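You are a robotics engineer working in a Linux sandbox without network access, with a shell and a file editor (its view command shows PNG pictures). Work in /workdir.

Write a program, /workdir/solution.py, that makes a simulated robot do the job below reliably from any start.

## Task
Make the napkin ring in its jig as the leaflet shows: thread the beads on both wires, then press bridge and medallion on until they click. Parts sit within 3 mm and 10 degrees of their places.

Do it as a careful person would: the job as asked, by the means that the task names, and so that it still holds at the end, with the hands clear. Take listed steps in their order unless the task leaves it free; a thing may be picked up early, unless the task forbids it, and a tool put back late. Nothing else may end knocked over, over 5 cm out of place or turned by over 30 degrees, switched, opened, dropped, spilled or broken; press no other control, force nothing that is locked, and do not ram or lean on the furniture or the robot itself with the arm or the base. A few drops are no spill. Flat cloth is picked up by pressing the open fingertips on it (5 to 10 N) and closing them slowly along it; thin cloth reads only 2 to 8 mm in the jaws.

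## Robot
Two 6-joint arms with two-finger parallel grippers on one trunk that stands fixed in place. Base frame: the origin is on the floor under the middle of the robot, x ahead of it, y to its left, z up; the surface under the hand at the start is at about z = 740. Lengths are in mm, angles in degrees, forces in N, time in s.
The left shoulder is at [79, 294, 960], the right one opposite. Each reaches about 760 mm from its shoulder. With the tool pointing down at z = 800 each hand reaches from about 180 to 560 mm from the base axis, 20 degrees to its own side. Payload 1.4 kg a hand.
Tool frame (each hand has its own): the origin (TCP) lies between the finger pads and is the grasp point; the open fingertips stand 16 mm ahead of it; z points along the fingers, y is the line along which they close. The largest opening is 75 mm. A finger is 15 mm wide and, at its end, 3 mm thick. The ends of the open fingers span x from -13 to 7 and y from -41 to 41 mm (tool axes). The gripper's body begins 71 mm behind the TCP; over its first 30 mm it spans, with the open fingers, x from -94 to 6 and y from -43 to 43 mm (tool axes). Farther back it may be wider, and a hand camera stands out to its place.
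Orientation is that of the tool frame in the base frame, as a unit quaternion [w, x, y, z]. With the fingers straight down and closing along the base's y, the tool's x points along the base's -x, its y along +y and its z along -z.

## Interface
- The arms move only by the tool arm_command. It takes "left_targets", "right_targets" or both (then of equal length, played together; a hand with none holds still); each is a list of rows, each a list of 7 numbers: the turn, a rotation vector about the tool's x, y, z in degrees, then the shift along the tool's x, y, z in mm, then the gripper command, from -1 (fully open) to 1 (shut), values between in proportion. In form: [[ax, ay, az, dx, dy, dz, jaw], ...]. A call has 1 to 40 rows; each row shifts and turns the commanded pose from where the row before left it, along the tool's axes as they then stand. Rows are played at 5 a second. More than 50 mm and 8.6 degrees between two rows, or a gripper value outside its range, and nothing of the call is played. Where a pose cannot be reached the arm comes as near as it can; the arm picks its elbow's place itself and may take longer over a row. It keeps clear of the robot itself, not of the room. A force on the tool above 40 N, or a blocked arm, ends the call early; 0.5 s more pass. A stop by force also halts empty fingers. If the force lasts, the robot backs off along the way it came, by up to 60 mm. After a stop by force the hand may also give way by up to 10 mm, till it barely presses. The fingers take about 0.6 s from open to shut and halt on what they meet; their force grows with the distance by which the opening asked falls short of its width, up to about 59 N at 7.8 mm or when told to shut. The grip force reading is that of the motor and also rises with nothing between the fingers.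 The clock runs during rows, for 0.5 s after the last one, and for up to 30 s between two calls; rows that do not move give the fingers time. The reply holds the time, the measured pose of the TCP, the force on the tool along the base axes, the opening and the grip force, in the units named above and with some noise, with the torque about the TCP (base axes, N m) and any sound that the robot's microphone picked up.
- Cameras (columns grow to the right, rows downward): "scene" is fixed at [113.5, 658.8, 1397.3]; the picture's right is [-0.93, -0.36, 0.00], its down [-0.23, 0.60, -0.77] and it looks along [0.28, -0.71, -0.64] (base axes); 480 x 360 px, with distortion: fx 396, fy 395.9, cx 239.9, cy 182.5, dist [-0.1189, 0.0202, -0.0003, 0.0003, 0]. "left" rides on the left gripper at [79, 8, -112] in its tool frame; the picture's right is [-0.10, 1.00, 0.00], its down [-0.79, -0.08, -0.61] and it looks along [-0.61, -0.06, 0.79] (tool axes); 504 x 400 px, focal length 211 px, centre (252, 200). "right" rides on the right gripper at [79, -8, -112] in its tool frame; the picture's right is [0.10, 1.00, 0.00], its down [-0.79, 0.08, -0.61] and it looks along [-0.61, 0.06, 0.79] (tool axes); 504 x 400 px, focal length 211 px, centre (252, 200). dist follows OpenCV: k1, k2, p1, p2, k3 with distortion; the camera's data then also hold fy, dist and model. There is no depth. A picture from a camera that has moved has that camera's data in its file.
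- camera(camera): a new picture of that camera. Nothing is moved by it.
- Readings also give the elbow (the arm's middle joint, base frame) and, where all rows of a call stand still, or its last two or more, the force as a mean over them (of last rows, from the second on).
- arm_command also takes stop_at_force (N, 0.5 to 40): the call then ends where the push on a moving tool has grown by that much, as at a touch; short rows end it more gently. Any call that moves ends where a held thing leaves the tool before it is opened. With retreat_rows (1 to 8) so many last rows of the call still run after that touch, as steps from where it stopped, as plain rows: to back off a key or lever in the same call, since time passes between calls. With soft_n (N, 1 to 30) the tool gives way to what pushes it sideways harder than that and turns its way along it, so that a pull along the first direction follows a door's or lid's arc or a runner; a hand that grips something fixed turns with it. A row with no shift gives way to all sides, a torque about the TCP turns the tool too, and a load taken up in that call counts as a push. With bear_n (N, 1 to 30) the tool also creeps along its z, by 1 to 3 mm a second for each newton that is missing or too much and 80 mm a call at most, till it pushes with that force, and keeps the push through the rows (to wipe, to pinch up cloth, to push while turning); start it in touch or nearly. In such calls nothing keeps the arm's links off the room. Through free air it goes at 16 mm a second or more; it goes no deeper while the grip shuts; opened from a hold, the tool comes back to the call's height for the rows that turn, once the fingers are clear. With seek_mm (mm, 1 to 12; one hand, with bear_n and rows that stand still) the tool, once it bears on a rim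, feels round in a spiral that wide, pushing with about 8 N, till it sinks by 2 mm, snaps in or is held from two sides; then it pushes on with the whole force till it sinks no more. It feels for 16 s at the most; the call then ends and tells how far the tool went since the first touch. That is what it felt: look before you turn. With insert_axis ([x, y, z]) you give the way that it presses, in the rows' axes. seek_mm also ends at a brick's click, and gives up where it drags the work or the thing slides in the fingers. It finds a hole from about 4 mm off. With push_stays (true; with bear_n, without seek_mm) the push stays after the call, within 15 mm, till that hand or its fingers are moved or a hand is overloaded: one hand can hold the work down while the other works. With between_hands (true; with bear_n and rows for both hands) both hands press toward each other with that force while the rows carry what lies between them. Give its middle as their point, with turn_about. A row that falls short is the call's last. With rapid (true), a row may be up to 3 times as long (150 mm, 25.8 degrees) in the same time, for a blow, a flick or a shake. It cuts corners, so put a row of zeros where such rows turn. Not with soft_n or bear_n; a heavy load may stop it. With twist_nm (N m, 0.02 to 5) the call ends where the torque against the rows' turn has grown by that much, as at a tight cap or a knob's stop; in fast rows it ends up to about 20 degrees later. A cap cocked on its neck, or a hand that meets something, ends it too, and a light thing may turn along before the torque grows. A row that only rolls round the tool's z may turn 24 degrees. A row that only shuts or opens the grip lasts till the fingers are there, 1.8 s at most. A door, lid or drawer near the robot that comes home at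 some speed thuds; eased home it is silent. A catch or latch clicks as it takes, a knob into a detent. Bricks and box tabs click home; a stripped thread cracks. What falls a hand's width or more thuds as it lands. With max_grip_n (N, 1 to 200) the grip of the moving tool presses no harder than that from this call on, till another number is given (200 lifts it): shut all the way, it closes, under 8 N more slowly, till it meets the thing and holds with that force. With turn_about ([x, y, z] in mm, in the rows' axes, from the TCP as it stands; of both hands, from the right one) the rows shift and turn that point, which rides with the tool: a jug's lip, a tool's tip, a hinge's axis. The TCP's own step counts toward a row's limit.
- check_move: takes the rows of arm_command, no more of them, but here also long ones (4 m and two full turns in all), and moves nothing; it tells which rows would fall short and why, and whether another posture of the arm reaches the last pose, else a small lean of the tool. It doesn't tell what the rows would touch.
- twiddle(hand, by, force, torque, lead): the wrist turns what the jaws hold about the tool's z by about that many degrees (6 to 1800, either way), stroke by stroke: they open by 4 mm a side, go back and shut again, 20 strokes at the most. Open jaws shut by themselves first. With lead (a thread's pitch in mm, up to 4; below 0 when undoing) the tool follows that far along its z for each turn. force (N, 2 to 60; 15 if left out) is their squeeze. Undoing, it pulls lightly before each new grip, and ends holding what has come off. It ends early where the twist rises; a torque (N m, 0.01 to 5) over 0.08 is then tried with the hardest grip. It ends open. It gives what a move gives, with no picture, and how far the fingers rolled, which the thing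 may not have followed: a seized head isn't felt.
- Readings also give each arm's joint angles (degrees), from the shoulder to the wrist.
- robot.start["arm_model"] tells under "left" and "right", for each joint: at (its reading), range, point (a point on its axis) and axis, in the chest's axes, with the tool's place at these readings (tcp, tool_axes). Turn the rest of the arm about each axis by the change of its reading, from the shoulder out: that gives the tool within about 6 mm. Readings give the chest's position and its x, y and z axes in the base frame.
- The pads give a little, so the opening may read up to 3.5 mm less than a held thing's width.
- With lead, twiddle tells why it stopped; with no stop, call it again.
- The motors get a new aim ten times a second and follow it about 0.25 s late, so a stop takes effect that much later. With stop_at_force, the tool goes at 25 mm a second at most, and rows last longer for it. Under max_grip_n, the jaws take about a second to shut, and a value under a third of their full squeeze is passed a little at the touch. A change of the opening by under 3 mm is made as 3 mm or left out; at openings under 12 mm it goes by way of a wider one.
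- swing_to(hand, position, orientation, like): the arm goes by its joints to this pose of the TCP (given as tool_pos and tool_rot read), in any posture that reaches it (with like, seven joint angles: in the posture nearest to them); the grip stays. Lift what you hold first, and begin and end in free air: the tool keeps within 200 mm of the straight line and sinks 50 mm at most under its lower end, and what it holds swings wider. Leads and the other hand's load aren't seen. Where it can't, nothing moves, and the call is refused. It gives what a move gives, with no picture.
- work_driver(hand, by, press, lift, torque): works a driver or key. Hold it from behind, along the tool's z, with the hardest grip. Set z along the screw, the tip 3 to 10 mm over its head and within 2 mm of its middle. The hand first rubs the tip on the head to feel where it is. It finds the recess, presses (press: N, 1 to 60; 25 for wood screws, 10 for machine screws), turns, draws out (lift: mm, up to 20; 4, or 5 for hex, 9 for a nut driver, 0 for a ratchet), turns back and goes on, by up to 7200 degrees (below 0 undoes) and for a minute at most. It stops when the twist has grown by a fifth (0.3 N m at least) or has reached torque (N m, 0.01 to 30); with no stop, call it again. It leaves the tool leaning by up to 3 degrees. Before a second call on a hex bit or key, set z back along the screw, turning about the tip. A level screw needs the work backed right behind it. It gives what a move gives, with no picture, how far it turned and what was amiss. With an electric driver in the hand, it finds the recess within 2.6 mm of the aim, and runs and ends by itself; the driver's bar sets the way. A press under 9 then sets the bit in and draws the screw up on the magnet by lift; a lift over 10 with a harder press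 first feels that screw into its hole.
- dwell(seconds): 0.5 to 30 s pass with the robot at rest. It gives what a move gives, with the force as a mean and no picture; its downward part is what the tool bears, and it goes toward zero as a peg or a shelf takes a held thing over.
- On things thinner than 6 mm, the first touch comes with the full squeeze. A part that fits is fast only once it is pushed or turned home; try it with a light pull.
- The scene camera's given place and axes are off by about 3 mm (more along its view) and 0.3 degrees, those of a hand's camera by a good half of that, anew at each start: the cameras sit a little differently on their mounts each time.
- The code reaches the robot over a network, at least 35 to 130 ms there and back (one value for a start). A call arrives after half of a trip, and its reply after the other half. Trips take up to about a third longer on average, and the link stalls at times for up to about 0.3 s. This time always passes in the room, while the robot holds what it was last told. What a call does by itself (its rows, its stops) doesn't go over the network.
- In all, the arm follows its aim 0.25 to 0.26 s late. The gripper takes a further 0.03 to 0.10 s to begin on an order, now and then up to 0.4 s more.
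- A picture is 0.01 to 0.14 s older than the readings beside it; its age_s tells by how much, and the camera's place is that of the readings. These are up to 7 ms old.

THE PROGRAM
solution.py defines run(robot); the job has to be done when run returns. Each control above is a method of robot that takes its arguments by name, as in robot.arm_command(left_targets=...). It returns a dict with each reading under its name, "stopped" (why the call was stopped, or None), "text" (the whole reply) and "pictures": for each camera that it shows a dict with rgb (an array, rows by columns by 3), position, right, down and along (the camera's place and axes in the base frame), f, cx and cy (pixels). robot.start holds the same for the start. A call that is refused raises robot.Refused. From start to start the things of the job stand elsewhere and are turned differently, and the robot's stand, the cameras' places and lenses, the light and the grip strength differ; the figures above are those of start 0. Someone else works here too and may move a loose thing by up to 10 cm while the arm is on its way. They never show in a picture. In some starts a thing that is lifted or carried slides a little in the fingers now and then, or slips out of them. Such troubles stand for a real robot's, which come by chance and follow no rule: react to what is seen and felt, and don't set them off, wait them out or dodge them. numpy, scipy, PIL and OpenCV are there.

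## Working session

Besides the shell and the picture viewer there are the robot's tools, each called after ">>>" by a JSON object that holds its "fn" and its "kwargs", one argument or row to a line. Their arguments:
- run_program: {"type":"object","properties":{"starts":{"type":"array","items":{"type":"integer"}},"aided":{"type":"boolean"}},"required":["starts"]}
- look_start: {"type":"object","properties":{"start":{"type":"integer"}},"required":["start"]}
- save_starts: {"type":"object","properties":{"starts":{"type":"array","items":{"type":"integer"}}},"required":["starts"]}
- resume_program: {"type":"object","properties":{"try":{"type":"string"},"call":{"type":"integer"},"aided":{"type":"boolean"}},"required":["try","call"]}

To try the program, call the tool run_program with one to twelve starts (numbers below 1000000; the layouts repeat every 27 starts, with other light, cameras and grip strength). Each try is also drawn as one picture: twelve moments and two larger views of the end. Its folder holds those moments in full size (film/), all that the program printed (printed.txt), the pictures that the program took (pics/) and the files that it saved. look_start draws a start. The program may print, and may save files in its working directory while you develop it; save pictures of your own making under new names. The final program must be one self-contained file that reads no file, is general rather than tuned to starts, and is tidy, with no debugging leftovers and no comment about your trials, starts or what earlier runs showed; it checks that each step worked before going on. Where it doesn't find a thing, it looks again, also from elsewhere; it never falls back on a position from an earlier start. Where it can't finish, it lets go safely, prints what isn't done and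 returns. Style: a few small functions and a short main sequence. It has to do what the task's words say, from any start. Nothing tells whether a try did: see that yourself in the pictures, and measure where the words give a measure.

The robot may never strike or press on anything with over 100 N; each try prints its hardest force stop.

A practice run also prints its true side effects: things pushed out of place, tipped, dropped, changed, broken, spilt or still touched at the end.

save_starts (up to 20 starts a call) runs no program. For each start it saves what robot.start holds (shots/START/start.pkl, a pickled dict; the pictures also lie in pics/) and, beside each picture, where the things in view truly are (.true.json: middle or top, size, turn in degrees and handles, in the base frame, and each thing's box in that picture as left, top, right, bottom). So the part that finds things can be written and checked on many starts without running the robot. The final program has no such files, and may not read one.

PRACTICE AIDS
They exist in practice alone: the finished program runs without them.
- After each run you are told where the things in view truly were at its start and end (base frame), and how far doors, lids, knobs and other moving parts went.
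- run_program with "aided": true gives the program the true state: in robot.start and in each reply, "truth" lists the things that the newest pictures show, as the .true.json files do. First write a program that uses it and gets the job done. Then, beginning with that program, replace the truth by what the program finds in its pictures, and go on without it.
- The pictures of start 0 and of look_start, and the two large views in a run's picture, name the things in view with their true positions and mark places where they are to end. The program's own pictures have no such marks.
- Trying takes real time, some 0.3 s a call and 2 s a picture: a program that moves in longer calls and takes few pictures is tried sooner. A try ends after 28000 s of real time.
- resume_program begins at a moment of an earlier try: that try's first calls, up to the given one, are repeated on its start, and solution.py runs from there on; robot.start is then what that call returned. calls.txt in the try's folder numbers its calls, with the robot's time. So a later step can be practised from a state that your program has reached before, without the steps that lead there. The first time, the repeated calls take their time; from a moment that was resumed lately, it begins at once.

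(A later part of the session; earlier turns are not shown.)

```bash
cd /workdir; cat > dev/base.py <<'EOF'
import numpy as np, pickle, time, cv2
from scipy.spatial.transform import Rotation as Rot
np.set_printoptions(precision=1, suppress=True, linewidth=200)
def rot_of(q): return Rot.from_quat([q[1],q[2],q[3],q[0]]).as_matrix()
DOWN=np.diag([-1.,1,-1])
def Rz(a): return Rot.from_euler('z',a,degrees=True).as_matrix()
def Ry(a): return Rot.from_euler('y',a,degrees=True).as_matrix()
def Rx(a): return Rot.from_euler('x',a,degrees=True).as_matrix()
def rv(R): return Rot.from_matrix(R).as_rotvec(degrees=True)
def rm(v): return Rot.from_rotvec(v,degrees=True).as_matrix()
SIGN={'left':-1,'right':1}
WRIST=np.array([-44.,0,-166.3])
def base_of(h): return np.array([60.,-300*SIGN[h],960])
def joints_of(r,h):
    q=r[h+'_joint angles'];s=SIGN[h]
    return np.array([s*q[0],q[1],q[3],q[4],s*(q[5]-90),s*q[6]])
def fk(h,a,full=False):
    Z=Rz(a[0]);p0=base_of(h);p1=p0+Z@[20,0,0]
    p2=p1+Z@Ry(a[1])@[0,0,264];p3=p2+Z@Ry(a[1]+a[2]-13.76)@[0,0,252.25]
    F=Z@Ry(a[1]+a[2]+a[3]);p4=p3+F@[0,0,74];R=F@Rx(a[4])@Rz(a[5])
    p=p4-R@WRIST
    if full: return p,R,np.array([p0,p1,p2,p3,p4,p4]),np.array([Z[:,2],Z[:,1],Z[:,1],Z[:,1],F[:,0],R[:,2]])
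    return p,R
def ik(h,p,R):
    w=p+R@WRIST-base_of(h);psi=np.degrees(np.arctan2(w[1],w[0]))
    phi,b,r=Rot.from_matrix(Rz(-psi)@R).as_euler('YXZ',degrees=True);phi%=360
    u=np.hypot(w[0],w[1])-20-74*np.sin(np.radians(phi));v=w[2]-74*np.cos(np.radians(phi))
    c=(u*u+v*v-264**2-252.25**2)/(2*264*252.25)
    if abs(c)>1: return None
    e=np.arccos(c);q2=np.degrees(np.arctan2(u,v)-np.arctan2(252.25*np.sin(e),264+252.25*c));q4=np.degrees(e)+13.76
    a=np.array([psi,q2,q4,phi-q2-q4,b,r])
    if q4<28 or q4>170 or abs(a[3])>85 or abs(b)>85 or abs(r)>115: return None
    return a
def aim(yaw,pitch,lean=0): return Rz(yaw)@Ry(-pitch)@Rx(lean)@DOWN
def radial(h,p):
    d=np.array(p)-base_of(h);return np.degrees(np.arctan2(d[1],d[0]))
class Rig:
    def __init__(s,robot):
        s.robot=robot;s.r=robot.start;s.jaw={'left':-1,'right':-1};s.log=[]
    def pose(s,h): return np.array(s.r[h+'_tool_pos']),rot_of(s.r[h+'_tool_rot'])
    def send(s,h,rows,**k):
        s.r=s.robot.arm_command(**{h+'_targets':[[float(x) for x in r] for r in rows]},**k);return s.r
    def rows(s,h,poses):
        p,R=s.pose(h);out=[]
        for p1,R1 in poses:
            out.append([*rv(R.T@R1),*(R.T@(p1-p)),s.jaw[h]]);p,R=p1,R1
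        return out
    def line(s,h,p1,R1=None,step=30,**k):
        p,R=s.pose(h);R1=R if R1 is None else R1;p1=np.array(p1,float);v=rv(R.T@R1)
        n=int(max(1,np.ceil(np.linalg.norm(p1-p)/step),np.ceil(np.linalg.norm(v)/6)))
        return s.send(h,s.rows(h,[(p+(p1-p)*t,R@rm(v*t)) for t in np.arange(1,n+1)/n]),**k)
    def go(s,h,p1,R1):
        p1=np.array(p1,float);a1=ik(h,p1,R1)
        if a1 is None: print('unreachable',h,p1);return False
        a0=joints_of(s.r,h);p,R=s.pose(h)
        n=int(max(1,np.ceil(np.linalg.norm(p1-p)/30),np.ceil(np.abs(a1-a0).sum()/12),np.ceil(np.linalg.norm(rv(R.T@R1))/5)))
        rows=s.rows(h,[fk(h,a0+(a1-a0)*t) for t in np.arange(1,n+1)/n])
        for i in range(0,n,40): s.send(h,rows[i:i+40])
        if np.linalg.norm(s.pose(h)[0]-p1)>3: s.line(h,p1,R1)
        return True
    def grip(s,h,jaw,**k):
        s.jaw[h]=jaw;return s.send(h,[[0]*6+[jaw]]*2,**k)
    def snap(s,h,tag=''):
        c=s.robot.camera(camera=h);s.log.append(dict(hand=h,tag=tag,pic=c['pictures'][h],truth=c.get('truth'),r={k:v for k,v in s.r.items() if k not in('pictures','text')}));return c
    def save(s): pickle.dump(s.log,open('log.pkl','wb'))
EOF
cat dev/base.py > solution.py; cat >> solution.py <<'EOF'
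def run(robot):
    g=Rig(robot);rng=np.random.default_rng(1)
    for h in SIGN:
        print(fk(h,joints_of(g.r,h))[0],g.pose(h)[0],ik(h,*g.pose(h)),joints_of(g.r,h))
    fr=[t for t in robot.start['truth'] if 'frame' in t['name']][0]['centre']
    for h in SIGN:
        g.go(h,[300,-SIGN[h]*330,950],aim(0,0))
    for h in SIGN:
        n=0
        while n<22:
            p=np.array([fr[0]+rng.uniform(-150,60),fr[1]+rng.uniform(-120,120),rng.uniform(860,900)])
            R=aim(radial(h,p)+rng.uniform(-1,1)*(25 if n<14 else 80),rng.uniform(-10,30),rng.uniform(-1,1)*(5 if n<14 else 25))
            if ik(h,p,R) is None: continue
            n+=1;g.go(h,p,R);print(g.pose(h)[0]-p,rv(R.T@g.pose(h)[1]),g.r['stopped'],g.r[h+'_ft_force']);g.snap(h)
        g.go(h,[300,-SIGN[h]*330,950],aim(0,0))
    g.save()
EOF
```

```text
(no output)
```

>>> {"fn": "run_program", "kwargs": {
  "starts": [0,7,11],
  "aided": true
}}

```text
start 0: the program ran to its end; ended at 140 s after 95 calls; force stops 0; side effects: none; picture: runs/005_start0/film.png
truly, at the start (base frame, mm): white bead middle [303.0, -92.0, 747.0], turned 109.0 degrees; blue bead middle [286.0, 16.0, 747.0], turned 41.0 degrees; blue bead middle [300.0, 113.0, 747.0], turned -138.0 degrees; white bead middle [340.0, 193.0, 748.0], turned -85.0 degrees; white bead middle [587.0, -19.0, 747.0], turned 163.0 degrees; gold bead middle [344.0, 75.0, 745.0], turned 123.0 degrees; gold bead middle [339.0, 34.0, 745.0], turned 68.0 degrees; brass bridge middle [411.0, -13.0, 746.0], turned 130.0 degrees; jar medallion middle [510.0, -100.0, 756.0], turned -90.0 degrees; green bead middle [427.0, 176.0, 757.0], turned 180.0 degrees; green bead middle [523.0, 224.0, 757.0], turned 180.0 degrees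; brass ring frame middle [475.0, 50.0, 785.0], turned -90.0 degrees; drip pan middle [548.0, -315.0, 758.0], turned 180.0 degrees; small roof middle [570.0, 403.0, 762.0], turned -95.0 degrees; candle cup middle [632.0, -315.0, 770.0], turned 180.0 degrees; drip pan middle [548.0, -400.0, 758.0], turned 180.0 degrees
truly, at the end (base frame, mm): white bead middle [303.0, -92.0, 747.0], turned 109.0 degrees; white bead middle [548.0, -5.0, 747.0], turned 83.0 degrees; blue bead middle [286.0, 16.0, 747.0], turned 41.0 degrees; blue bead middle [300.0, 113.0, 747.0], turned -138.0 degrees; white bead middle [340.0, 193.0, 748.0], turned -85.0 degrees; white bead middle [587.0, -19.0, 747.0], turned 163.0 degrees; gold bead middle [344.0, 75.0, 745.0], turned 123.0 degrees; gold bead middle [339.0, 34.0, 745.0], turned 68.0 degrees; brass bridge middle [411.0, -13.0, 746.0], turned 130.0 degrees; jar medallion middle [510.0, -100.0, 756.0], turned -90.0 degrees; green bead middle [427.0, 176.0, 757.0], turned 180.0 degrees; green bead middle [523.0, 224.0, 757.0], turned 180.0 degrees; drip pan middle [548.0, -315.0, 758.0], turned 180.0 degrees; drip pan middle [548.0, -400.0, 758.0], turned 180.0 degrees; small roof middle [570.0, 403.0, 762.0], turned -95.0 degrees; drip pan middle [548.0, -485.0, 758.0], turned 180.0 degrees
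.1 33.3] [33.4 19.9 83.6 76.2  0.1 33.3]
[-0.4  1.3  1.4] [0.2 0.2 0.5] None [-4.0, 1.3, 0.8]
[ 1.5 -0.1  2. ] [-0.6 -0.2 -0.5] None [-4.6, 3.3, -0.7]
[ 0.4 -1.2 -1.1] [0.3 0.1 0.7] None [3.8, -2.9, 0.2]
[-1.5 -0.6 -0.7] [ 0.1  0.2 -0.6] None [3.9, -4.0, 0.1]
[ 2.1 -0.1  0.9] [ 0.2 -0.5  0.6] None [-4.4, 3.6, -1.6]
[-2.8  0.7 -0.1] [-0.1  0.6 -0.5] None [2.5, -2.5, 0.0]
[ 1.2 -1.4  1.6] [ 0.3 -0.7  0.4] None [-4.3, 3.6, -1.8]
[-2.3  1.4  1. ] [-0.2  0.5 -0.1] None [3.3, -1.1, 0.2]
[ 1.9 -1.1 -0.8] [-0.5 -0.   0.2] None [2.3, -2.8, 0.6]
[ 1.1 -0.7 -0.3] [ 0.1 -0.6 -0.4] None [-4.4, 4.6, -0.5]
[0.6 0.7 1.4] [-0.2  0.1  0.5] None [1.9, -1.8, 1.1]
[-0.8 -0.8  0.1] [-0.2  0.1 -0.7] None [-4.7, 2.6, -0.7]
[-0.6 -0.2 -0.4] [-0.  -0.  -0.1] None [5.6, -1.2, -0.3]
[-0.6 -0.6 -0.2] [-0.   0.1 -0.1] None [1.5, -1.1, -0.7]
[ 1.  -0.5  0.5] [-0.5 -0.4 -0.4] None [-4.7, 1.1, -0.9]
[-0.5  0.5  0. ] [ 0.  -0.2  0.3] None [1.3, -0.3, 0.4]
[ 1.9  0.3 -2. ] [-0.5 -0.1  0.2] None [4.4, -1.9, -0.4]
[-1.1 -0.5  1. ] [ 0.4 -0.4 -0.7] None [-2.9, 1.4, 0.0]
[0.9 2.4 1.5] [-0.4  0.5  0.2] None [2.9, -1.1, 0.9]
[-0.4  0.5  1.4] [ 0.2  0.  -0. ] None [-3.8, 1.9, 0.1]
[ 0.4 -2.  -0.3] [ 0.6 -0.2  0.4] None [-5.9, 1.8, -1.4]
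[-1.3 -0.9  0.5] [ 0.3  0.6 -0.6] None [3.7, -1.6, 0.0]
[-0.8  1.6  2. ] [-0.1 -0.3 -0. ] None [-2.7, -2.9, 0.7]
[ 0.9 -0.1  0.6] [ 0.2 -0.2  0.5] None [-3.3, -2.1, 0.0]
[-1.5  1.7 -0.5] [-0.4  0.  -0.1] None [2.8, 4.6, 0.7]
[ 0.8 -1.5 -1. ] [ 0.4  0.3 -0.6] None [-1.6, -1.1, -0.6]
[-0.1  0.2  1.1] [-0.4 -0.2  0.2] None [-4.0, -4.4, -0.9]
[0.2 0.6 0.7] [0.3 0.2 0.1] None [3.2, 3.4, 0.0]
[-0.3 -0.9  0.3] [ 0.1 -0.6  0.1] None [-0.1, -1.2, 0.5]
[-1.   1.1 -1.5] [-0.1  0.6 -0.1] None [5.2, 3.5, -0.7]
[ 0.9 -1.  -1.6] [ 0.1 -0.4 -0.1] None [2.9, 3.7, -0.2]
[ 0.5 -0.1  1.3] [ 0.4  0.1 -0.2] None [-5.9, -4.8, 0.2]
[-0.5  0.5  0.3] [-0.3  0.2  0.3] None [5.2, 5.6, 0.5]
[-0.7 -1.   0.6] [0.1 0.5 0.2] None [2.0, 1.9, -0.1]
[ 1.  -1.   0.1] [-0.4 -0.3 -0.1] None [2.0, 1.7, -0.4]
[-0.3  0.3 -0.7] [ 0.3 -0.6  0.3] None [-3.4, -2.2, -0.6]
[-0.2  1.5  0.3] [-0.4 -0.1  0.2] None [-4.5, -5.1, -0.8]
[ 0.9 -1.4 -0.9] [-0.1 -0.  -0.4] None [2.6, 4.4, -0.7]
[1.4 1.  1.3] [0.8 0.1 0. ] None [-7.3, -2.1, -1.3]
[0.5 0.6 0.9] [-0.1  0.1 -0.2] None [-5.3, -5.9, -1.2]
[ 2.2 -0.3 -0.4] [ 0.4 -0.3 -0.4] None [-5.7, -4.7, -1.7]
[-2.  -1.  -0.6] [-0.2  0.6  0.6] None [1.9, 2.9, 0.0]
[0.3 0.9 2. ] [ 0.3  0.2 -0.1] None [-5.9, -5.3, -0.8]
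[ 0.9  0.6 -1.8] [-0.2  0.5 -0.4] None [-4.3, -2.4, -0.3]

start 7: the program ran to its end; ended at 140 s after 94 calls; force stops 0; side effects: none; picture: runs/005_start7/film.png
truly, at the start (base frame, mm): white bead middle [374.0, 44.0, 747.0], turned 40.0 degrees; white bead middle [565.0, 78.0, 747.0], turned -9.0 degrees; blue bead middle [562.0, 160.0, 747.0], turned -175.0 degrees; blue bead middle [410.0, 98.0, 747.0], turned -44.0 degrees; white bead middle [296.0, 98.0, 747.0], turned -178.0 degrees; white bead middle [335.0, 70.0, 747.0], turned 149.0 degrees; gold bead middle [351.0, 175.0, 745.0], turned -105.0 degrees; gold bead middle [343.0, 114.0, 745.0], turned -179.0 degrees; brass bridge middle [612.0, -49.0, 746.0], turned -98.0 degrees; jar medallion middle [495.0, -39.0, 756.0], turned -18.0 degrees; green bead middle [427.0, 226.0, 757.0], turned 180.0 degrees; green bead middle [523.0, 274.0, 757.0], turned 180.0 degrees; brass ring frame middle [475.0, 100.0, 785.0], turned -90.0 degrees; small roof middle [570.0, 453.0, 762.0], turned -95.0 degrees; drip pan middle [548.0, -265.0, 758.0], turned 180.0 degrees; upper storey middle [685.0, 464.0, 765.0], turned -98.0 degrees
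truly, at the end (base frame, mm): white bead middle [374.0, 44.0, 747.0], turned 40.0 degrees; white bead middle [565.0, 78.0, 747.0], turned -9.0 degrees; blue bead middle [562.0, 160.0, 747.0], turned -175.0 degrees; blue bead middle [410.0, 98.0, 747.0], turned -44.0 degrees; white bead middle [335.0, 70.0, 747.0], turned 149.0 degrees; gold bead middle [343.0, 114.0, 745.0], turned -179.0 degrees; brass bridge middle [612.0, -49.0, 746.0], turned -98.0 degrees; jar medallion middle [495.0, -39.0, 756.0], turned -18.0 degrees; green bead middle [427.0, 226.0, 757.0], turned 180.0 degrees; green bead middle [523.0, 274.0, 757.0], turned 180.0 degrees; drip pan middle [548.0, -350.0, 758.0], turned 180.0 degrees; drip pan middle [548.0, -265.0, 758.0], turned 180.0 degrees; drip pan middle [548.0, -435.0, 758.0], turned 180.0 degrees; brass ring frame middle [475.0, 100.0, 785.0], turned -90.0 degrees; small roof middle [570.0, 453.0, 762.0], turned -95.0 degrees; candle cup middle [632.0, -350.0, 770.0], turned 180.0 degrees
 [44.9 18.9 85.  76.   0.1 44.8] [45.  18.9 85.  76.   0.1 44.9]
[ 0.8 -1.1  0.5] [0.1 0.  0.1] None [-4.9, 0.5, 0.1]
[-0.1  2.  -0.1] [-0.4  0.1 -0.5] None [-4.3, 2.9, -0.6]
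[ 0.9  0.4 -1.4] [0.3 0.  0.6] None [0.0, -0.3, -0.3]
[-0.5 -0.6  1. ] [-0.3  0.1 -0.3] None [2.4, -3.2, 0.8]
[ 0.4 -0.6  1. ] [ 0.2 -0.3  0.5] None [-3.4, 2.4, -1.3]
[-0.7 -0.8 -0.7] [-0.3  0.6 -0.5] None [1.3, -1.1, 0.5]
[-0.3 -1.4  0.9] [ 0.3 -0.4  0.3] None [-6.4, 4.3, -1.3]
[0.2 0.1 0.1] [-0.1  0.4 -0. ] None [4.0, -1.4, 0.4]
[0.  1.5 0.5] [ 0.2 -0.1 -0.1] None [3.5, -2.6, -0.3]
[-0.1  0.1 -0.2] [-0.3 -0.3 -0.1] None [-4.3, 1.8, -0.3]
[-0.2 -1.2 -0.1] [-0.4  0.   0.3] None [-3.6, 1.3, -1.1]
[-0.2  1.1 -0.1] [ 0.2  0.1 -0.6] None [-5.4, 3.4, -0.5]
[0.4 0.7 0.5] [0.1 0.1 0.2] None [4.8, -1.2, 0.0]
[ 0.2 -0.6 -0.4] [ 0.  -0.   0.3] None [2.2, -1.8, -0.2]
[1.3 0.4 0.9] [-0.6 -0.5 -0.7] None [-5.6, 2.7, -1.5]
[-1.2  0.7 -2.5] [-0.3  1.1  0.5] None [5.7, -3.7, 0.5]
[-1.1  0.9  1.3] [ 0.3 -0.2 -0.2] None [4.8, -1.1, 1.0]
[ 1.  -1.  -1.1] [ 0.1  0.  -0.3] None [2.1, -1.7, -0.4]
[ 2.  -0.2 -0.4] [0.1 0.2 0.3] None [4.5, -0.4, -0.9]
[-0.1 -0.8  0.4] [ 0.  -0.3 -0.4] None [-3.3, 2.5, -0.4]
[-1.4  0.1 -0.1] [-0.5  0.4  0.3] None [2.9, -0.8, 0.6]
[1.2 0.6 1.4] [ 0.3 -0.3  0.1] None [-0.3, 0.4, 2.0]
[ 0.3  0.7 -0.2] [0.  0.1 0. ] None [-0.4, 1.6, 0.4]
[ 0.8 -1.9 -1.6] [ 0.  -0.1 -0. ] None [-5.0, -5.5, -1.3]
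[-1.5  1.2 -1.2] [-0.   0.4 -0.1] None [4.6, 4.4, 0.0]
[ 0.6 -0.4  2. ] [-0.4 -0.3  0.2] None [-4.8, -6.3, 0.3]
[ 0.2  0.4 -1.4] [ 0.4  0.1 -0.2] None [4.6, 4.3, 0.5]
[0.1 0.6 1.4] [0.1 0.2 0.4] None [-7.7, -4.3, -1.5]
[-1.4 -2.3 -0.8] [-0.1 -0.3 -0.6] None [-4.0, -4.6, -0.2]
[ 1.2 -1.1  1.8] [0.2 0.2 0.5] None [0.5, 0.1, 2.4]
[-1.  -0.4 -1.7] [-0.3 -0.2 -0.4] None [-1.4, -2.6, 0.0]
[0.6 0.7 1.3] [ 0.2 -0.2  0.4] None [-3.0, -2.0, -0.5]
[-0.5 -0.2 -0.4] [-0.5  0.3 -0. ] None [-2.1, -3.1, -0.7]
[ 0.5  0.3 -0.6] [0.1 0.1 0. ] None [-0.5, 0.5, 0.1]
[-1.3 -0.9 -4.3] [-0.2  0.1  0. ] None [-1.0, -0.2, -1.9]
[0.1 1.8 0.3] [-0.1 -0.3  0.3] None [-1.4, -2.3, -1.5]
[ 0.3 -1.7  0.3] [-0.   0.7 -0. ] None [1.7, 3.6, 0.1]
[0.2 1.3 2.5] [-0.2 -0.5 -0.2] None [-2.0, -4.8, 1.0]
[-0.2  1.  -0.2] [0.3 0.  0.5] None [-3.3, -3.3, -0.6]
[-0.5 -1.1 -1.4] [-0.2 -0.3  0. ] None [-3.1, -2.4, -1.2]
[0.9 1.1 2.4] [ 0.1 -0.5 -0.2] None [0.6, -0.1, 0.3]
[-1.4 -0.7 -1.3] [ 0.5 -0.1 -0.1] None [-1.8, -2.6, -0.3]
[0.4 0.6 0.5] [ 0.  -0.1  0.5] None [3.5, 4.0, 1.1]
[ 0.3 -0.5 -0.6] [-0.   0.1 -0.6] None [4.3, 4.4, -0.7]

start 11: the program ran to its end; ended at 129 s after 97 calls; force stops 0; side effects: none; picture: runs/005_start11/film.png
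truly, at the start (base frame, mm): white bead middle [583.0, 17.0, 747.0], turned -178.0 degrees; white bead middle [404.0, -11.0, 747.0], turned 119.0 degrees; blue bead middle [605.0, 60.0, 747.0], turned 50.0 degrees; blue bead middle [558.0, -63.0, 747.0], turned 20.0 degrees; white bead middle [406.0, 71.0, 747.0], turned 78.0 degrees; white bead middle [312.0, 125.0, 747.0], turned 175.0 degrees; gold bead middle [349.0, 23.0, 745.0], turned -72.0 degrees; gold bead middle [386.0, 28.0, 745.0], turned -174.0 degrees; brass bridge middle [494.0, -122.0, 756.0], turned 64.0 degrees; jar medallion middle [317.0, -49.0, 746.0], turned 139.0 degrees; green bead middle [427.0, 126.0, 757.0], turned -180.0 degrees; green bead middle [523.0, 174.0, 757.0], turned -180.0 degrees; brass ring frame middle [475.0, 0.0, 785.0], turned -90.0 degrees; small roof middle [570.0, 353.0, 762.0], turned -95.0 degrees; upper storey middle [685.0, 364.0, 765.0], turned -98.0 degrees
truly, at the end (base frame, mm): white bead middle [583.0, 17.0, 747.0], turned -178.0 degrees; white bead middle [404.0, -11.0, 747.0], turned 119.0 degrees; blue bead middle [605.0, 60.0, 747.0], turned 50.0 degrees; blue bead middle [558.0, -63.0, 747.0], turned 20.0 degrees; white bead middle [406.0, 71.0, 747.0], turned 78.0 degrees; white bead middle [312.0, 125.0, 747.0], turned 175.0 degrees; gold bead middle [349.0, 23.0, 745.0], turned -72.0 degrees; gold bead middle [386.0, 28.0, 745.0], turned -174.0 degrees; brass bridge middle [494.0, -122.0, 756.0], turned 64.0 degrees; jar medallion middle [317.0, -49.0, 746.0], turned 139.0 degrees; green bead middle [427.0, 126.0, 757.0], turned -180.0 degrees; drip pan middle [548.0, -365.0, 758.0], turned -180.0 degrees; green bead middle [523.0, 174.0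, 757.0], turned -180.0 degrees; small roof middle [570.0, 353.0, 762.0], turned -95.0 degrees; drip pan middle [548.0, -450.0, 758.0], turned -180.0 degrees; drip pan middle [548.0, -535.0, 758.0], turned -180.0 degrees
  -80.9 1015.9] None [42.  13.3 81.5 85.4  0.2 41.8]
[-0.8  0.9  1. ] [ 0.2 -0.2  0.3] None [-4.0, 1.8, 1.4]
[-1.1  0.4 -3.4] [ 0.4  0.3 -0.1] None [5.3, -3.6, 1.1]
[ 1.4 -0.5 -1.3] [ 0.  -0.1  0.6] None [-0.8, 0.4, -0.3]
[-1.8  0.5  0.4] [ 0.1  0.3 -0.5] None [2.7, -3.2, 0.5]
[ 1.4  0.6 -0.7] [-0.2  0.1  0.1] None [2.8, -3.3, -0.9]
[ 0.1 -0.1  1.3] [ 0.3 -0.4  0.2] None [0.1, -0.9, 0.7]
[0.5 0.3 0.5] [-0.   0.4  0.2] None [1.0, -0.3, 0.7]
[-0.2  1.2 -1.5] [-0.6 -0.1 -0.3] None [-2.5, 2.8, -0.5]
[0.5 0.1 0.7] [0.2 0.  0. ] None [3.3, -3.7, 0.0]
[-1.5 -0.1  0.5] [-0.1  0.1 -0.3] None [5.1, -2.6, 1.1]
[-0.4  1.3  0.7] [ 0.4 -0.   0.5] None [1.9, -2.6, 0.2]
[ 0.  -0.8  0. ] [-0.4 -0.1 -0.6] None [-4.1, 2.5, -1.3]
[-1.2  2.3  0.5] [0.1 0.  0.1] None [-3.6, 4.7, -0.4]
[ 0.6 -1.3 -1.5] [-0.   0.2  0.2] None [-0.3, 0.4, 0.2]
[0.6 0.1 1.9] [ 0.2 -0.3 -0.4] None [-2.6, 1.5, -0.1]
[ 0.6  0.3 -1.5] [-0.6  0.2  0.3] None [3.2, -1.7, 0.6]
[-1.3 -1.3  0.3] [0.2 0.2 0.1] None [-3.6, 1.5, 0.1]
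[-0.5 -0.5 -0.2] [ 0.3 -0.3 -0.3] None [-3.0, 2.2, -0.9]
[-0.3  2.4  0.4] [ 0.   0.3 -0. ] None [3.6, -4.9, 0.0]
[ 0.5 -2.1 -1.4] [-0.1  0.   0.1] None [-6.5, 2.3, -0.7]
[1.5 1.6 1.1] [ 0.2 -0.   0.1] None [2.8, -1.2, 0.0]
[-0.6  2.2  0.5] [-0.6  0.1 -0.4] None [-2.2, 1.3, 0.4]
[-0.7  0.5  2.7] [-0.1 -0.3 -0.4] None [-1.0, 0.2, 0.8]
[-0.4  2.  -0. ] [-0.3 -0.3  0. ] None [-3.2, -4.2, -0.7]
[ 0.2 -0.6  0.6] [ 0.2  0.5 -0.1] None [3.4, 1.7, -0.9]
[-1.5 -1.2  0.5] [ 0.1 -0.2  0.2] None [-2.6, -2.8, -1.1]
[2.3 1.1 1.2] [ 0.1  0.1 -0.1] None [4.3, 2.4, -0.2]
[-0.4  2.4 -0.9] [-0.2 -0.4  0.2] None [1.9, 3.0, 0.0]
[1.4 1.2 0. ] [ 0.3 -0.2 -0.3] None [-4.0, -4.1, -0.3]
[-0.9  0.5 -0.3] [-0.3  0.1  0.1] None [-2.6, -2.8, -0.3]
[0.3 0.6 0. ] [0.4 0.1 0.1] None [4.1, 2.9, 0.7]
[ 0.6 -0.2  0.1] [-0.4  0.5 -0. ] None [2.2, 1.7, -0.9]
[-0.4 -0.8  1.5] [ 0.2 -0.7  0.1] None [-2.2, -0.7, -0.6]
[0.1 0.5 0.1] [-0.3  0.3  0.3] None [-4.4, -4.4, -0.7]
[ 0.7 -0.2 -0.3] [-0.2 -0.1  0. ] None [3.5, 3.0, -0.1]
[-0.5 -0.9 -0.3] [ 0.3 -0.2 -0. ] None [-0.1, 0.7, 0.4]
[ 0.8  1.3 -0.1] [-0.3  0.  -0.4] None [-0.5, -1.3, -1.0]
[-0.6 -0.7  1.4] [0.5 0.2 0.3] None [-3.9, -1.2, -0.8]
[0.7 0.1 1.8] [ 0.3 -0.  -0.2] None [-1.7, -2.2, 0.5]
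[ 2.6  0.1 -0.6] [ 0.5 -0.   0.2] None [3.1, 0.8, 1.1]
[-1.4  0.9 -1.8] [-0.7 -0.   0.5] None [0.4, 1.2, 0.3]
[-0.6  0.1  1.5] [-0.   0.7 -0.5] None [-2.7, -1.5, -1.0]
[ 0.7 -0.8 -2. ] [-0.2  0.2  0. ] None [2.9, 1.2, -0.2]
[-0.9  1.6  0.8] [-0.3 -0.1 -0.2] None [-2.7, -1.5, -0.9]
```

```bash
cd /workdir; cat > dev/t2.py <<'EOF'
import sys; sys.path.insert(0,'dev')
from base import *
from scipy.optimize import least_squares
np.set_printoptions(precision=2)
def camR(p): return np.c_[p['right'],p['down'],p['along']]
def obs(e):
    P=[];U=[]
    for t in e['truth']:
        if 'bead' in t['name'] and 'box' in t:
            b=t['box'];b=b[e['hand']] if isinstance(b,dict) else b
            if min(b[0],b[1])>1 and b[2]<502 and b[3]<398: P.append(t['centre']);U.append([(b[0]+b[2])/2,(b[1]+b[3])/2])
    return np.array(P),np.array(U)
def pose(e,dq,mount):
    h=e['hand'];a=joints_of(e['r'],h);p0,R0=fk(h,a);p1,R1=fk(h,a+dq)
    c=R0.T@(e['pic']['position']-p0);C=R0.T@camR(e['pic'])
    return p1+R1@(c+mount[:3]),R1@rm(mount[3:])@C
def proj(c,C,P):
    x=(P-c)@C;return x[:,:2]/x[:,2:]*210.9+[252,200]
def torq(h,a):
    p,R,pts,ax=fk(h,a,True)
    ms=[(1.2,(pts[1]+pts[2])/2,1),(1.0,(pts[2]+pts[3])/2,2),(0.4,pts[4],3),(0.9,p+R@[-35,0,-100],5)]
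    return np.array([sum(m*9.81e-3*np.cross(c-pts[j],[0,0,-1])@ax[j] for m,c,k in ms if k>=j) for j in range(6)])
if __name__=='__main__':
  for s in [0,7,11]:
    L=pickle.load(open(f'runs/005_start{s}/log.pkl','rb'))
    if s==0: print(L[0]['truth'][0])
    for h in SIGN:
        E=[e for e in L if e['hand']==h];O=[obs(e) for e in E];T=[torq(h,joints_of(e['r'],h)) for e in E]
        for mode in range(3):
            def res(x):
                out=[]
                for e,(P,U),t in zip(E,O,T):
                    if len(P)==0: continue
                    dq=x[:6]+(x[12:18]*t if mode>0 else 0)+(x[18:24]*np.tanh(t/0.03) if mode>1 else 0)
                    out.append((proj(*pose(e,dq,x[6:12]),P)-U).ravel())
                return np.r_[np.concatenate(out),x[6:9]/1.5*.5,x[9:12]/.2*.5,x[12:]*.1,x[:6]*.05]
            f=least_squares(res,np.zeros(24),loss='cauchy',f_scale=1)
            print(s,h,mode,'med %.2f p80 %.2f'%tuple(np.percentile(np.abs(f.fun),[50,80])),f.x[:6],f.x[6:12],f.x[12:18] if mode else '',f.x[18:] if mode>1 else '')
EOF
python3 dev/t2.py
```

```text
{'name': 'white bead', 'centre': [303.0, -92.0, 747.0], 'size': [17.0, 17.0, 14.0], 'yaw': 109.0, 'tilt': 0, 'foot_top_z': [740.0, 754.0]}Traceback (most recent call last):
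  File "/workdir/dev/t2.py", line 37, in <module>
    f=least_squares(res,np.zeros(24),loss='cauchy',f_scale=1)
    return func(*args, **kwargs)
    vector_fun = VectorFunction(
        fun_wrapped,
    ...<6 lines>...
        workers=workers
    )
    self._update_fun()
    ~~~~~~~~~~~~~~~~^^
    self.f = self.fun_wrapped(xp_copy(self.x))
             ~~~~~~~~~~~~~~~~^^^^^^^^^^^^^^^^^
    return np.atleast_1d(self.fun(x))
                         ~~~~~~~~^^^
    return self.f(x, *self.args, **self.kwargs)
           ~~~~~~^^^^^^^^^^^^^^^^^^^^^^^^^^^^^^
  File "/workdir/dev/t2.py", line 36, in res
    return np.r_[np.concatenate(out),x[6:9]/1.5*.5,x[9:12]/.2*.5,x[12:]*.1,x[:6]*.05]
                 ~~~~~~~~~~~~~~^^^^^
ValueError: need at least one array to concatenate
```

```bash
cd /workdir; cat > dev/t3.py <<'EOF'
import json,cv2,numpy as np
tiles=[]
for kind in ['white','blue','gold','green','bridge']:
    row=[]
    for s in range(27):
        for c in ['left','right']:
            im=cv2.imread(f'shots/{s}/pics/000_{c}.png')
            for t in json.load(open(f'shots/{s}/pics/000_{c}.true.json'))['things']:
                if kind in t['name'] and 'box' in t:
                    b=t['box'];x,y=(b[0]+b[2])//2,(b[1]+b[3])//2;r=24 if kind=='bridge' else 12
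                    if x>r and y>r and x<504-r and y<400-r:
                        row.append(cv2.resize(im[y-r:y+r,x-r:x+r][::-1,::-1],(72,72),interpolation=cv2.INTER_CUBIC));break
    row=(row+[np.zeros((72,72,3),np.uint8)]*40)[:40]
    tiles+= [np.hstack(row[:20]),np.hstack(row[20:])]
cv2.imwrite('v/a.png',np.vstack(tiles))
EOF
python3 dev/t3.py
```

```text
(no output)
```

View /workdir/v/a.png

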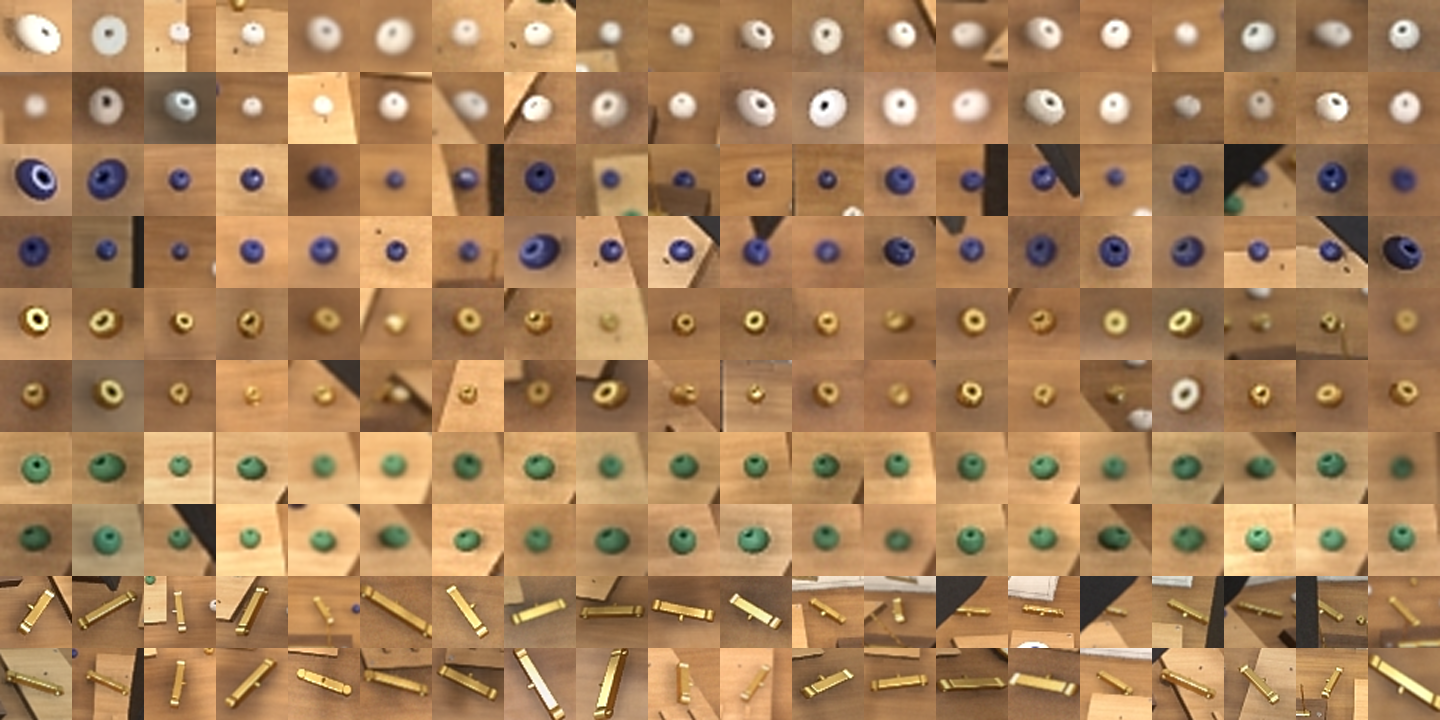

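```bash
cd /workdir; cat > dev/t2b.py <<'EOF'
import sys; sys.path.insert(0,'dev')
from t2 import *
def blobs(rgb):
    L=np.log(cv2.GaussianBlur(rgb.astype(np.float32),(0,0),.7)+8)
    br=L[...,2]-L[...,0];gr=L[...,1]-L[...,0]
    w=np.median(br[:200]),np.median(gr[:200]);lum=L[...,1]-np.median(L[:200,:,1])
    m=((br-w[0]>0.35)&(lum>-.1))|(br-w[0]>0.95)|(gr-w[1]>.5)&(gr-br>.15)
    n,lab,st,c=cv2.connectedComponentsWithStats(m.astype(np.uint8))
    out=[]
    for i in range(1,n):
        x,y,ww,hh,a=st[i]
        if 30<a<1500 and x>0 and y>0 and x+ww<504 and y+hh<400 and a>.62*ww*hh and .6<ww/hh<1.6:
            cs,_=cv2.findContours((lab==i).astype(np.uint8),cv2.RETR_EXTERNAL,cv2.CHAIN_APPROX_NONE)
            M=cv2.moments(cv2.convexHull(cs[0]));out.append([M['m10']/M['m00']+.5,M['m01']/M['m00']+.5])
    return np.array(out).reshape(-1,2)
for s in [0,7,11]:
    L=pickle.load(open(f'runs/005_start{s}/log.pkl','rb'))
    for h in SIGN:
        E=[e for e in L if e['hand']==h];T=[torq(h,joints_of(e['r'],h)) for e in E]
        B=[blobs(e['pic']['rgb']) for e in E];PP=[np.array([t['centre'] for t in e['truth'] if 'bead' in t['name'] and 'gold' not in t['name']]).reshape(-1,3) for e in E]
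        x=np.zeros(24)
        for mode,gate in [(0,25),(0,12),(0,6),(0,4),(1,4),(2,4)]:
            dqf=lambda x,t:x[:6]+(x[12:18]*t if mode>0 else 0)+(x[18:24]*np.tanh(t/0.03) if mode>1 else 0)
            O=[]
            for e,b,P,t in zip(E,B,PP,T):
                if len(b)==0 or len(P)==0: O.append(([],[]));continue
                D=np.linalg.norm(proj(*pose(e,dqf(x,t),x[6:12]),P)[:,None]-b,axis=2);k=D.min(1)<gate
                O.append((P[k],b[D.argmin(1)[k]]))
            def res(x):
                out=[(proj(*pose(e,dqf(x,t),x[6:12]),P)-U).ravel() for e,(P,U),t in zip(E,O,T) if len(P)]
                return np.r_[np.concatenate(out),x[6:9]/1.5*.5,x[9:12]/.2*.5,x[12:]*.1,x[:6]*.05]
            f=least_squares(res,x,loss='cauchy',f_scale=gate/4);x=f.x
            if gate==4: print(s,h,mode,len(f.fun),'med %.2f p80 %.2f'%tuple(np.percentile(np.abs(f.fun[:-24]),[50,80])),f.x[:6],f.x[6:12],f.x[12:18] if mode else '',f.x[18:] if mode>1 else '')
EOF
python3 dev/t2b.py
```

```text
0 left 0 206 med 0.81 p80 1.52 [0.95 1.32 0.21 0.14 1.02 0.74] [-2.88  0.84 -5.37  0.21  0.09 -0.05]  
0 left 1 206 med 0.55 p80 1.06 [ 0.89  2.62 -2.93  1.7   1.    0.73] [-1.41  0.33 -0.05  0.03 -0.2  -0.03] [-0.   -0.12  0.36  0.51 -0.93  3.08] 
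0 left 2 206 med 0.48 p80 1.11 [ 0.92  2.22 -2.82  1.6   1.12  0.75] [-1.46  0.37 -0.79 -0.07 -0.2  -0.03] [ 0.   -0.13  0.52 -0.06 -1.37 -0.56] [ 0.    0.55 -0.7   0.11  0.03  0.27]
0 right 0 208 med 0.78 p80 1.49 [-0.9   0.41 -0.03  2.47  2.42  1.74] [-8.42 -0.3   0.4  -0.07  0.91  0.01]  
0 right 1 206 med 0.54 p80 1.28 [-0.58  0.79 -1.21  3.59  2.57  2.2 ] [-4.83 -0.74  4.77  0.04  0.56  0.03] [-0.    0.03 -0.15  1.64  0.07 -3.81] 
0 right 2 204 med 0.52 p80 1.20 [-0.59  1.19 -0.54  3.64  2.61  2.16] [-4.77 -1.    3.39 -0.06  0.55  0.04] [-0.   -0.01 -0.32  1.06 -0.14 -2.39] [ 0.    0.29 -0.13  0.15 -0.03 -0.05]
7 left 0 176 med 0.97 p80 2.31 [ 1.29  0.64 -0.63  2.71 -0.04 -0.92] [-0.38  1.4   3.1   1.01  0.14 -0.06]  
7 left 1 170 med 0.73 p80 1.44 [ 1.25  4.37 -4.97  3.86  0.37 -0.7 ] [-0.07  0.54 -0.53  0.28 -0.04 -0.03] [ 0.   -0.22  0.49  0.45 -2.12  9.76] 
7 left 2 196 med 0.66 p80 1.54 [ 1.21  3.89 -5.59  4.09  0.58 -0.5 ] [-1.48  0.44 -1.01 -0.07 -0.11 -0.03] [-0.   -0.26  0.92  0.31 -2.12 -0.35] [-0.    0.94 -1.32  0.   -0.01  0.47]
7 right 0 262 med 0.50 p80 1.06 [ 0.78  0.8  -1.02 -0.48  0.88  1.89] [ 6.66  4.6  -2.15  0.62 -1.03 -0.07]  
7 right 1 262 med 0.46 p80 0.87 [ 0.69 -2.05  1.98 -1.39  0.74  1.69] [ 5.48  4.63  1.01  0.6  -0.56 -0.07] [-0.    0.15 -0.33  0.66  1.59  9.99] 
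7 right 2 262 med 0.39 p80 0.88 [ 0.66 -1.62  1.36 -1.21  0.69  1.63] [ 5.04  4.63  0.95  0.65 -0.56 -0.07] [ 0.    0.15 -0.28  0.6   0.44  0.13] [-0.   -0.4   0.34 -0.02  0.19  0.42]
11 left 0 178 med 0.63 p80 1.44 [ 0.96  0.7   0.28 -0.97  3.27 -0.01] [ 4.55  0.01 -0.66 -0.07 -1.69 -0.  ]  
11 left 1 176 med 0.45 p80 1.03 [ 0.86 -4.76  4.49 -2.79  2.75 -0.24] [-0.05 -0.06  6.08  0.28 -0.31  0.  ] [ 0.    0.27 -0.26  0.76  4.36 -6.49] 
11 left 2 174 med 0.42 p80 0.98 [ 0.8  -3.83  3.7  -2.85  2.68 -0.38] [-0.82 -0.75  5.    0.17 -0.24  0.03] [-0.    0.27 -0.25  0.59  1.92 -1.32] [-0.   -0.93  0.9   0.03  0.27 -0.16]
11 right 0 244 med 0.47 p80 1.24 [ 0.13  0.74 -0.19 -1.99 -1.7  -1.41] [ 5.59  1.48  0.39  0.76 -0.99 -0.06]  
11 right 1 244 med 0.39 p80 1.00 [-0.1  -2.96  0.15 -2.57 -2.07 -1.64] [ 1.67  1.66  7.39  0.91 -0.13 -0.06] [-0.    0.15  0.36  0.15  3.3   0.83] 
11 right 2 246 med 0.40 p80 0.99 [-0.07 -2.4   0.2  -2.64 -2.05 -1.58] [ 1.58  1.63  7.22  0.92 -0.08 -0.06] [ 0.    0.15  0.35  0.15  2.61 -0.93] [-0.   -0.6   0.05  0.01  0.1   0.09]
```

```bash
cd /workdir; cat > dev/t4.py <<'EOF'
import sys; sys.path.insert(0,'dev')
from base import *
np.set_printoptions(precision=2)
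for h in ['left','right']:
  rows=[];tiles=[]
  for s in range(27):
    d=pickle.load(open(f'shots/{s}/start.pkl','rb'));p=d['pictures'][h]
    p0,R=fk(h,joints_of(d,h));c=R.T@(p['position']-p0);C=R.T@np.c_[p['right'],p['down'],p['along']]
    tips=np.array([[0,-37.5,16],[0,37.5,16]]);x=(tips-c)@C;u=x[:,:2]/x[:,2:]*210.9+[252,200]
    g=p['rgb'].max(2).astype(float)
    m=(g<75).astype(np.uint8);n,lab,st,_=cv2.connectedComponentsWithStats(m);m=lab==lab[390,252] if lab[390,252] else lab==1+st[1:,4].argmax()
    out=[]
    for uu in u:
        x0=int(uu[0]);sub=m[150:200,x0-14:x0+14];ys,xs=np.nonzero(sub);y=ys.min();out+=[xs[ys<=y+3].mean()+x0-14,y+150]
    rows.append([*c,*u.ravel(),*out])
    if s<12: tiles.append(cv2.resize(p['rgb'][160:200,180:325,::-1],None,fx=3,fy=3,interpolation=cv2.INTER_CUBIC))
  rows=np.array(rows);print(h,'mean',rows.mean(0),'\nsd',rows.std(0),'\nsd diff',(rows[:,7:]-rows[:,3:7]).std(0));print(rows[:8])
EOF
python3 dev/t4.py
```

```text
left mean [  78.89    8.09 -112.09  199.84  182.28  304.91  173.48  195.31  175.26  308.94  166.63] 
sd [0.9  0.97 0.17 1.37 1.05 1.35 1.11 2.98 3.37 1.83 1.72] 
sd diff [3.36 3.38 2.21 2.14]
[[  78.49    8.87 -111.92  198.61  181.76  303.88  173.01  199.53  169.    308.5   165.  ]
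 [  80.45    7.95 -112.26  200.66  183.88  305.    175.2   196.    176.    309.64  166.  ]
 [  77.54    8.87 -112.17  198.07  180.31  303.64  171.67  195.94  175.    309.    166.  ]
 [  79.38    9.04 -112.08  198.66  182.89  303.46  174.04  191.22  175.    305.81  165.  ]
 [  78.49    8.73 -112.08  199.08  182.32  304.25  173.25  189.38  170.    307.74  169.  ]
 [  79.64    6.88 -112.3   201.8   182.74  306.55  173.96  198.62  175.    312.06  165.  ]
 [  79.77    8.39 -112.14  199.93  183.64  304.56  174.86  193.94  177.    308.12  167.  ]
 [  78.73    9.21 -112.14  198.36  182.47  303.37  173.67  191.56  178.    309.47  168.  ]]Traceback (most recent call last):
  File "/workdir/dev/t4.py", line 14, in <module>
    x0=int(uu[0]);sub=m[150:200,x0-14:x0+14];ys,xs=np.nonzero(sub);y=ys.min();out+=[xs[ys<=y+3].mean()+x0-14,y+150]
                                                                     ~~~~~~^^
    return umr_minimum(a, axis, None, out, keepdims, initial, where)
ValueError: zero-size array to reduction operation minimum which has no identity
```

```bash
cd /workdir; cat > dev/t4.py <<'EOF'
import sys; sys.path.insert(0,'dev')
from base import *
np.set_printoptions(precision=2)
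tiles=[]
for s in range(12):
    h='left'
    d=pickle.load(open(f'shots/{s}/start.pkl','rb'));p=d['pictures'][h]
    p0,R=fk(h,joints_of(d,h));c=R.T@(p['position']-p0);C=R.T@np.c_[p['right'],p['down'],p['along']]
    tips=np.array([[x,y,16] for y in (-37.5,37.5,-41,41) for x in (-13,0,7)]);x=(tips-c)@C;u=x[:,:2]/x[:,2:]*210.9+[252,200]
    t=cv2.resize(p['rgb'][150:210,175:330,::-1],None,fx=3,fy=3,interpolation=cv2.INTER_CUBIC)
    for q in u: cv2.circle(t,(int((q[0]-175)*3),int((q[1]-150)*3)),1,(0,255,0),-1)
    for X in (196,309): cv2.line(t,((X-175)*3,0),((X-175)*3,30),(255,255,0))
    for Y in (166,175): cv2.line(t,(150,(Y-150)*3),(300,(Y-150)*3),(255,255,0))
    cv2.putText(t,str(c.round(1)),(130,160),0,.5,(0,255,255))
    tiles.append(t)
cv2.imwrite('v/a.png',np.vstack([np.hstack(tiles[i:i+3]) for i in range(0,12,3)]))
EOF
python3 dev/t4.py
```

```text
(no output)
```

View /workdir/v/a.png

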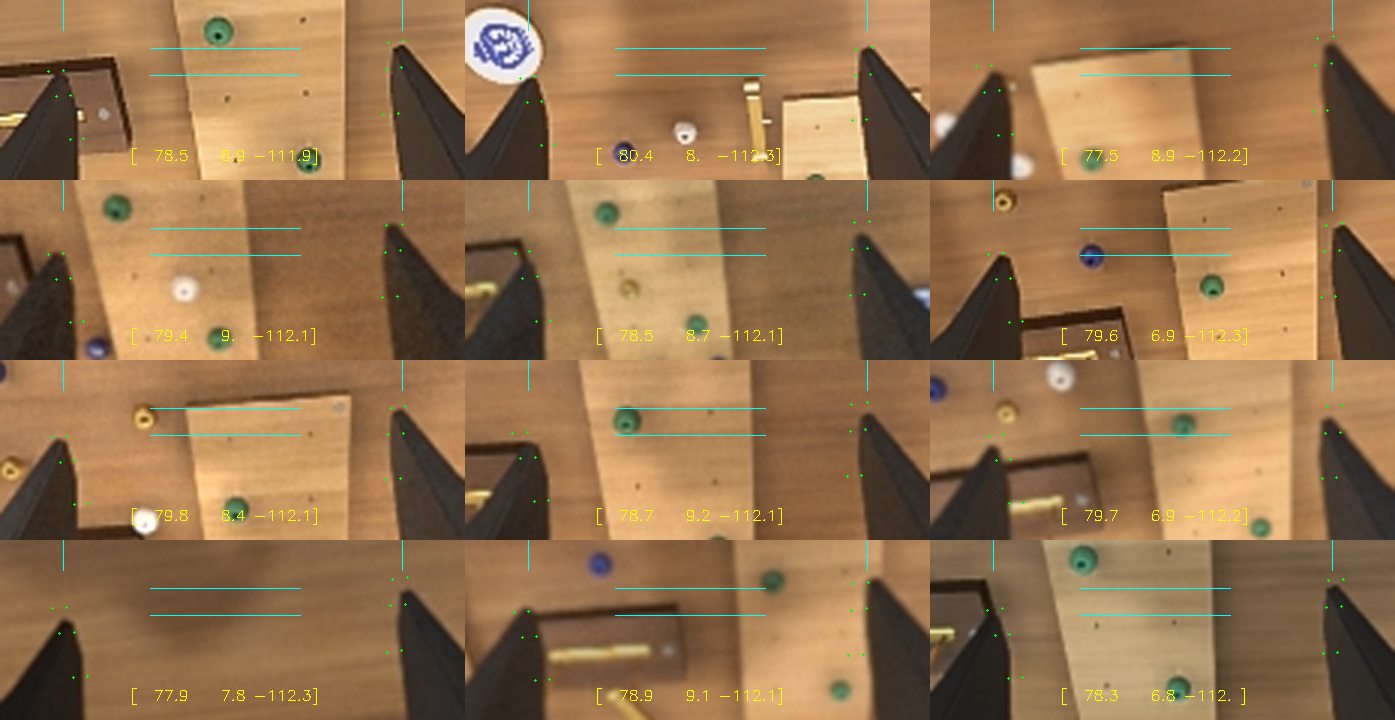

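```bash
cd /workdir; cat dev/base.py > solution.py; cat >> solution.py <<'EOF'
def run(robot):
    g=Rig(robot)
    for h in SIGN: g.go(h,[300,-SIGN[h]*330,950],aim(0,0))
    def near(h,t,yaw,pitch,off,tag):
        R=aim(yaw,pitch);p=np.array(t,float)-R@off
        p0,R0=g.pose(h);g.line(h,[p0[0],p0[1],max(p0[2],880)])
        if not g.go(h,[p[0],p[1],max(p[2],880)],R): return
        g.line(h,p,R,step=15);g.snap(h,tag)
    h='left'
    near(h,[475,80,819],-25,20,[25,0,-5],'wire');near(h,[475,50,790],0,25,[10,0,60],'jig')
    near(h,[475,50,790],-60,15,[10,0,60],'jig')
    near(h,[300,113,747],-30,25,[25,0,25],'blue');near(h,[344,75,747],-30,25,[25,0,25],'gold');near(h,[340,193,747],-5,25,[25,0,25],'lying')
    g.line(h,[340,193,900]);g.go(h,[300,330,950],aim(0,0))
    h='right'
    near(h,[411,-13,746],40,20,[20,0,35],'bridge');near(h,[411,-13,746],-40,15,[20,0,35],'bridge');near(h,[411,-13,746],110,0,[20,0,35],'bridge')
    near(h,[510,-100,760],0,15,[30,0,25],'med');near(h,[510,-100,760],20,35,[5,0,30],'med')
    g.line(h,[470,-100,900]);g.go(h,[300,-330,950],aim(0,0))
    # fingers of the left hand seen from the right one
    g.go('left',[360,40,900],aim(0,0))
    g.go('right',[380,-70,900],aim(90,30));g.snap('right','fingers')
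    g.grip('left',1);g.snap('right','fingers');g.snap('left','shut')
    g.go('left',[360,40,900],aim(-90,0));g.snap('right','fingers')
    g.grip('left',-.2);g.snap('right','fingers');g.snap('left','half')
    g.save()
EOF
```

```text
(no output)
```

>>> {"fn": "run_program", "kwargs": {
  "starts": [0],
  "aided": true
}}

```text
start 0: the program ran to its end; ended at 100 s after 64 calls; force stops 0; side effects: none; picture: runs/006_start0/film.png
truly, at the start (base frame, mm): white bead middle [303.0, -92.0, 747.0], turned 109.0 degrees; blue bead middle [286.0, 16.0, 747.0], turned 41.0 degrees; blue bead middle [300.0, 113.0, 747.0], turned -138.0 degrees; white bead middle [340.0, 193.0, 748.0], turned -85.0 degrees; white bead middle [587.0, -19.0, 747.0], turned 163.0 degrees; gold bead middle [344.0, 75.0, 745.0], turned 123.0 degrees; gold bead middle [339.0, 34.0, 745.0], turned 68.0 degrees; brass bridge middle [411.0, -13.0, 746.0], turned 130.0 degrees; jar medallion middle [510.0, -100.0, 756.0], turned -90.0 degrees; green bead middle [427.0, 176.0, 757.0], turned 180.0 degrees; green bead middle [523.0, 224.0, 757.0], turned 180.0 degrees; brass ring frame middle [475.0, 50.0, 785.0], turned -90.0 degrees; drip pan middle [548.0, -315.0, 758.0], turned 180.0 degrees; small roof middle [570.0, 403.0, 762.0], turned -95.0 degrees; candle cup middle [632.0, -315.0, 770.0], turned 180.0 degrees; drip pan middle [548.0, -400.0, 758.0], turned 180.0 degrees
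truly, at the end (base frame, mm): white bead middle [303.0, -92.0, 747.0], turned 109.0 degrees; white bead middle [548.0, -5.0, 747.0], turned 83.0 degrees; blue bead middle [286.0, 16.0, 747.0], turned 41.0 degrees; blue bead middle [300.0, 113.0, 747.0], turned -138.0 degrees; white bead middle [340.0, 193.0, 748.0], turned -85.0 degrees; white bead middle [587.0, -19.0, 747.0], turned 163.0 degrees; gold bead middle [344.0, 75.0, 745.0], turned 123.0 degrees; gold bead middle [339.0, 34.0, 745.0], turned 68.0 degrees; brass bridge middle [411.0, -13.0, 746.0], turned 130.0 degrees; jar medallion middle [510.0, -100.0, 756.0], turned -90.0 degrees; brass ring frame middle [475.0, 50.0, 785.0], turned -90.0 degrees; green bead middle [427.0, 176.0, 757.0], turned 180.0 degrees; green bead middle [523.0, 224.0, 757.0], turned 180.0 degrees; drip pan middle [548.0, -315.0, 758.0], turned 180.0 degrees; drip pan middle [548.0, -400.0, 758.0], turned 180.0 degrees; leaflet middle [755.0, 97.0, 873.0], turned -77.0 degrees
```

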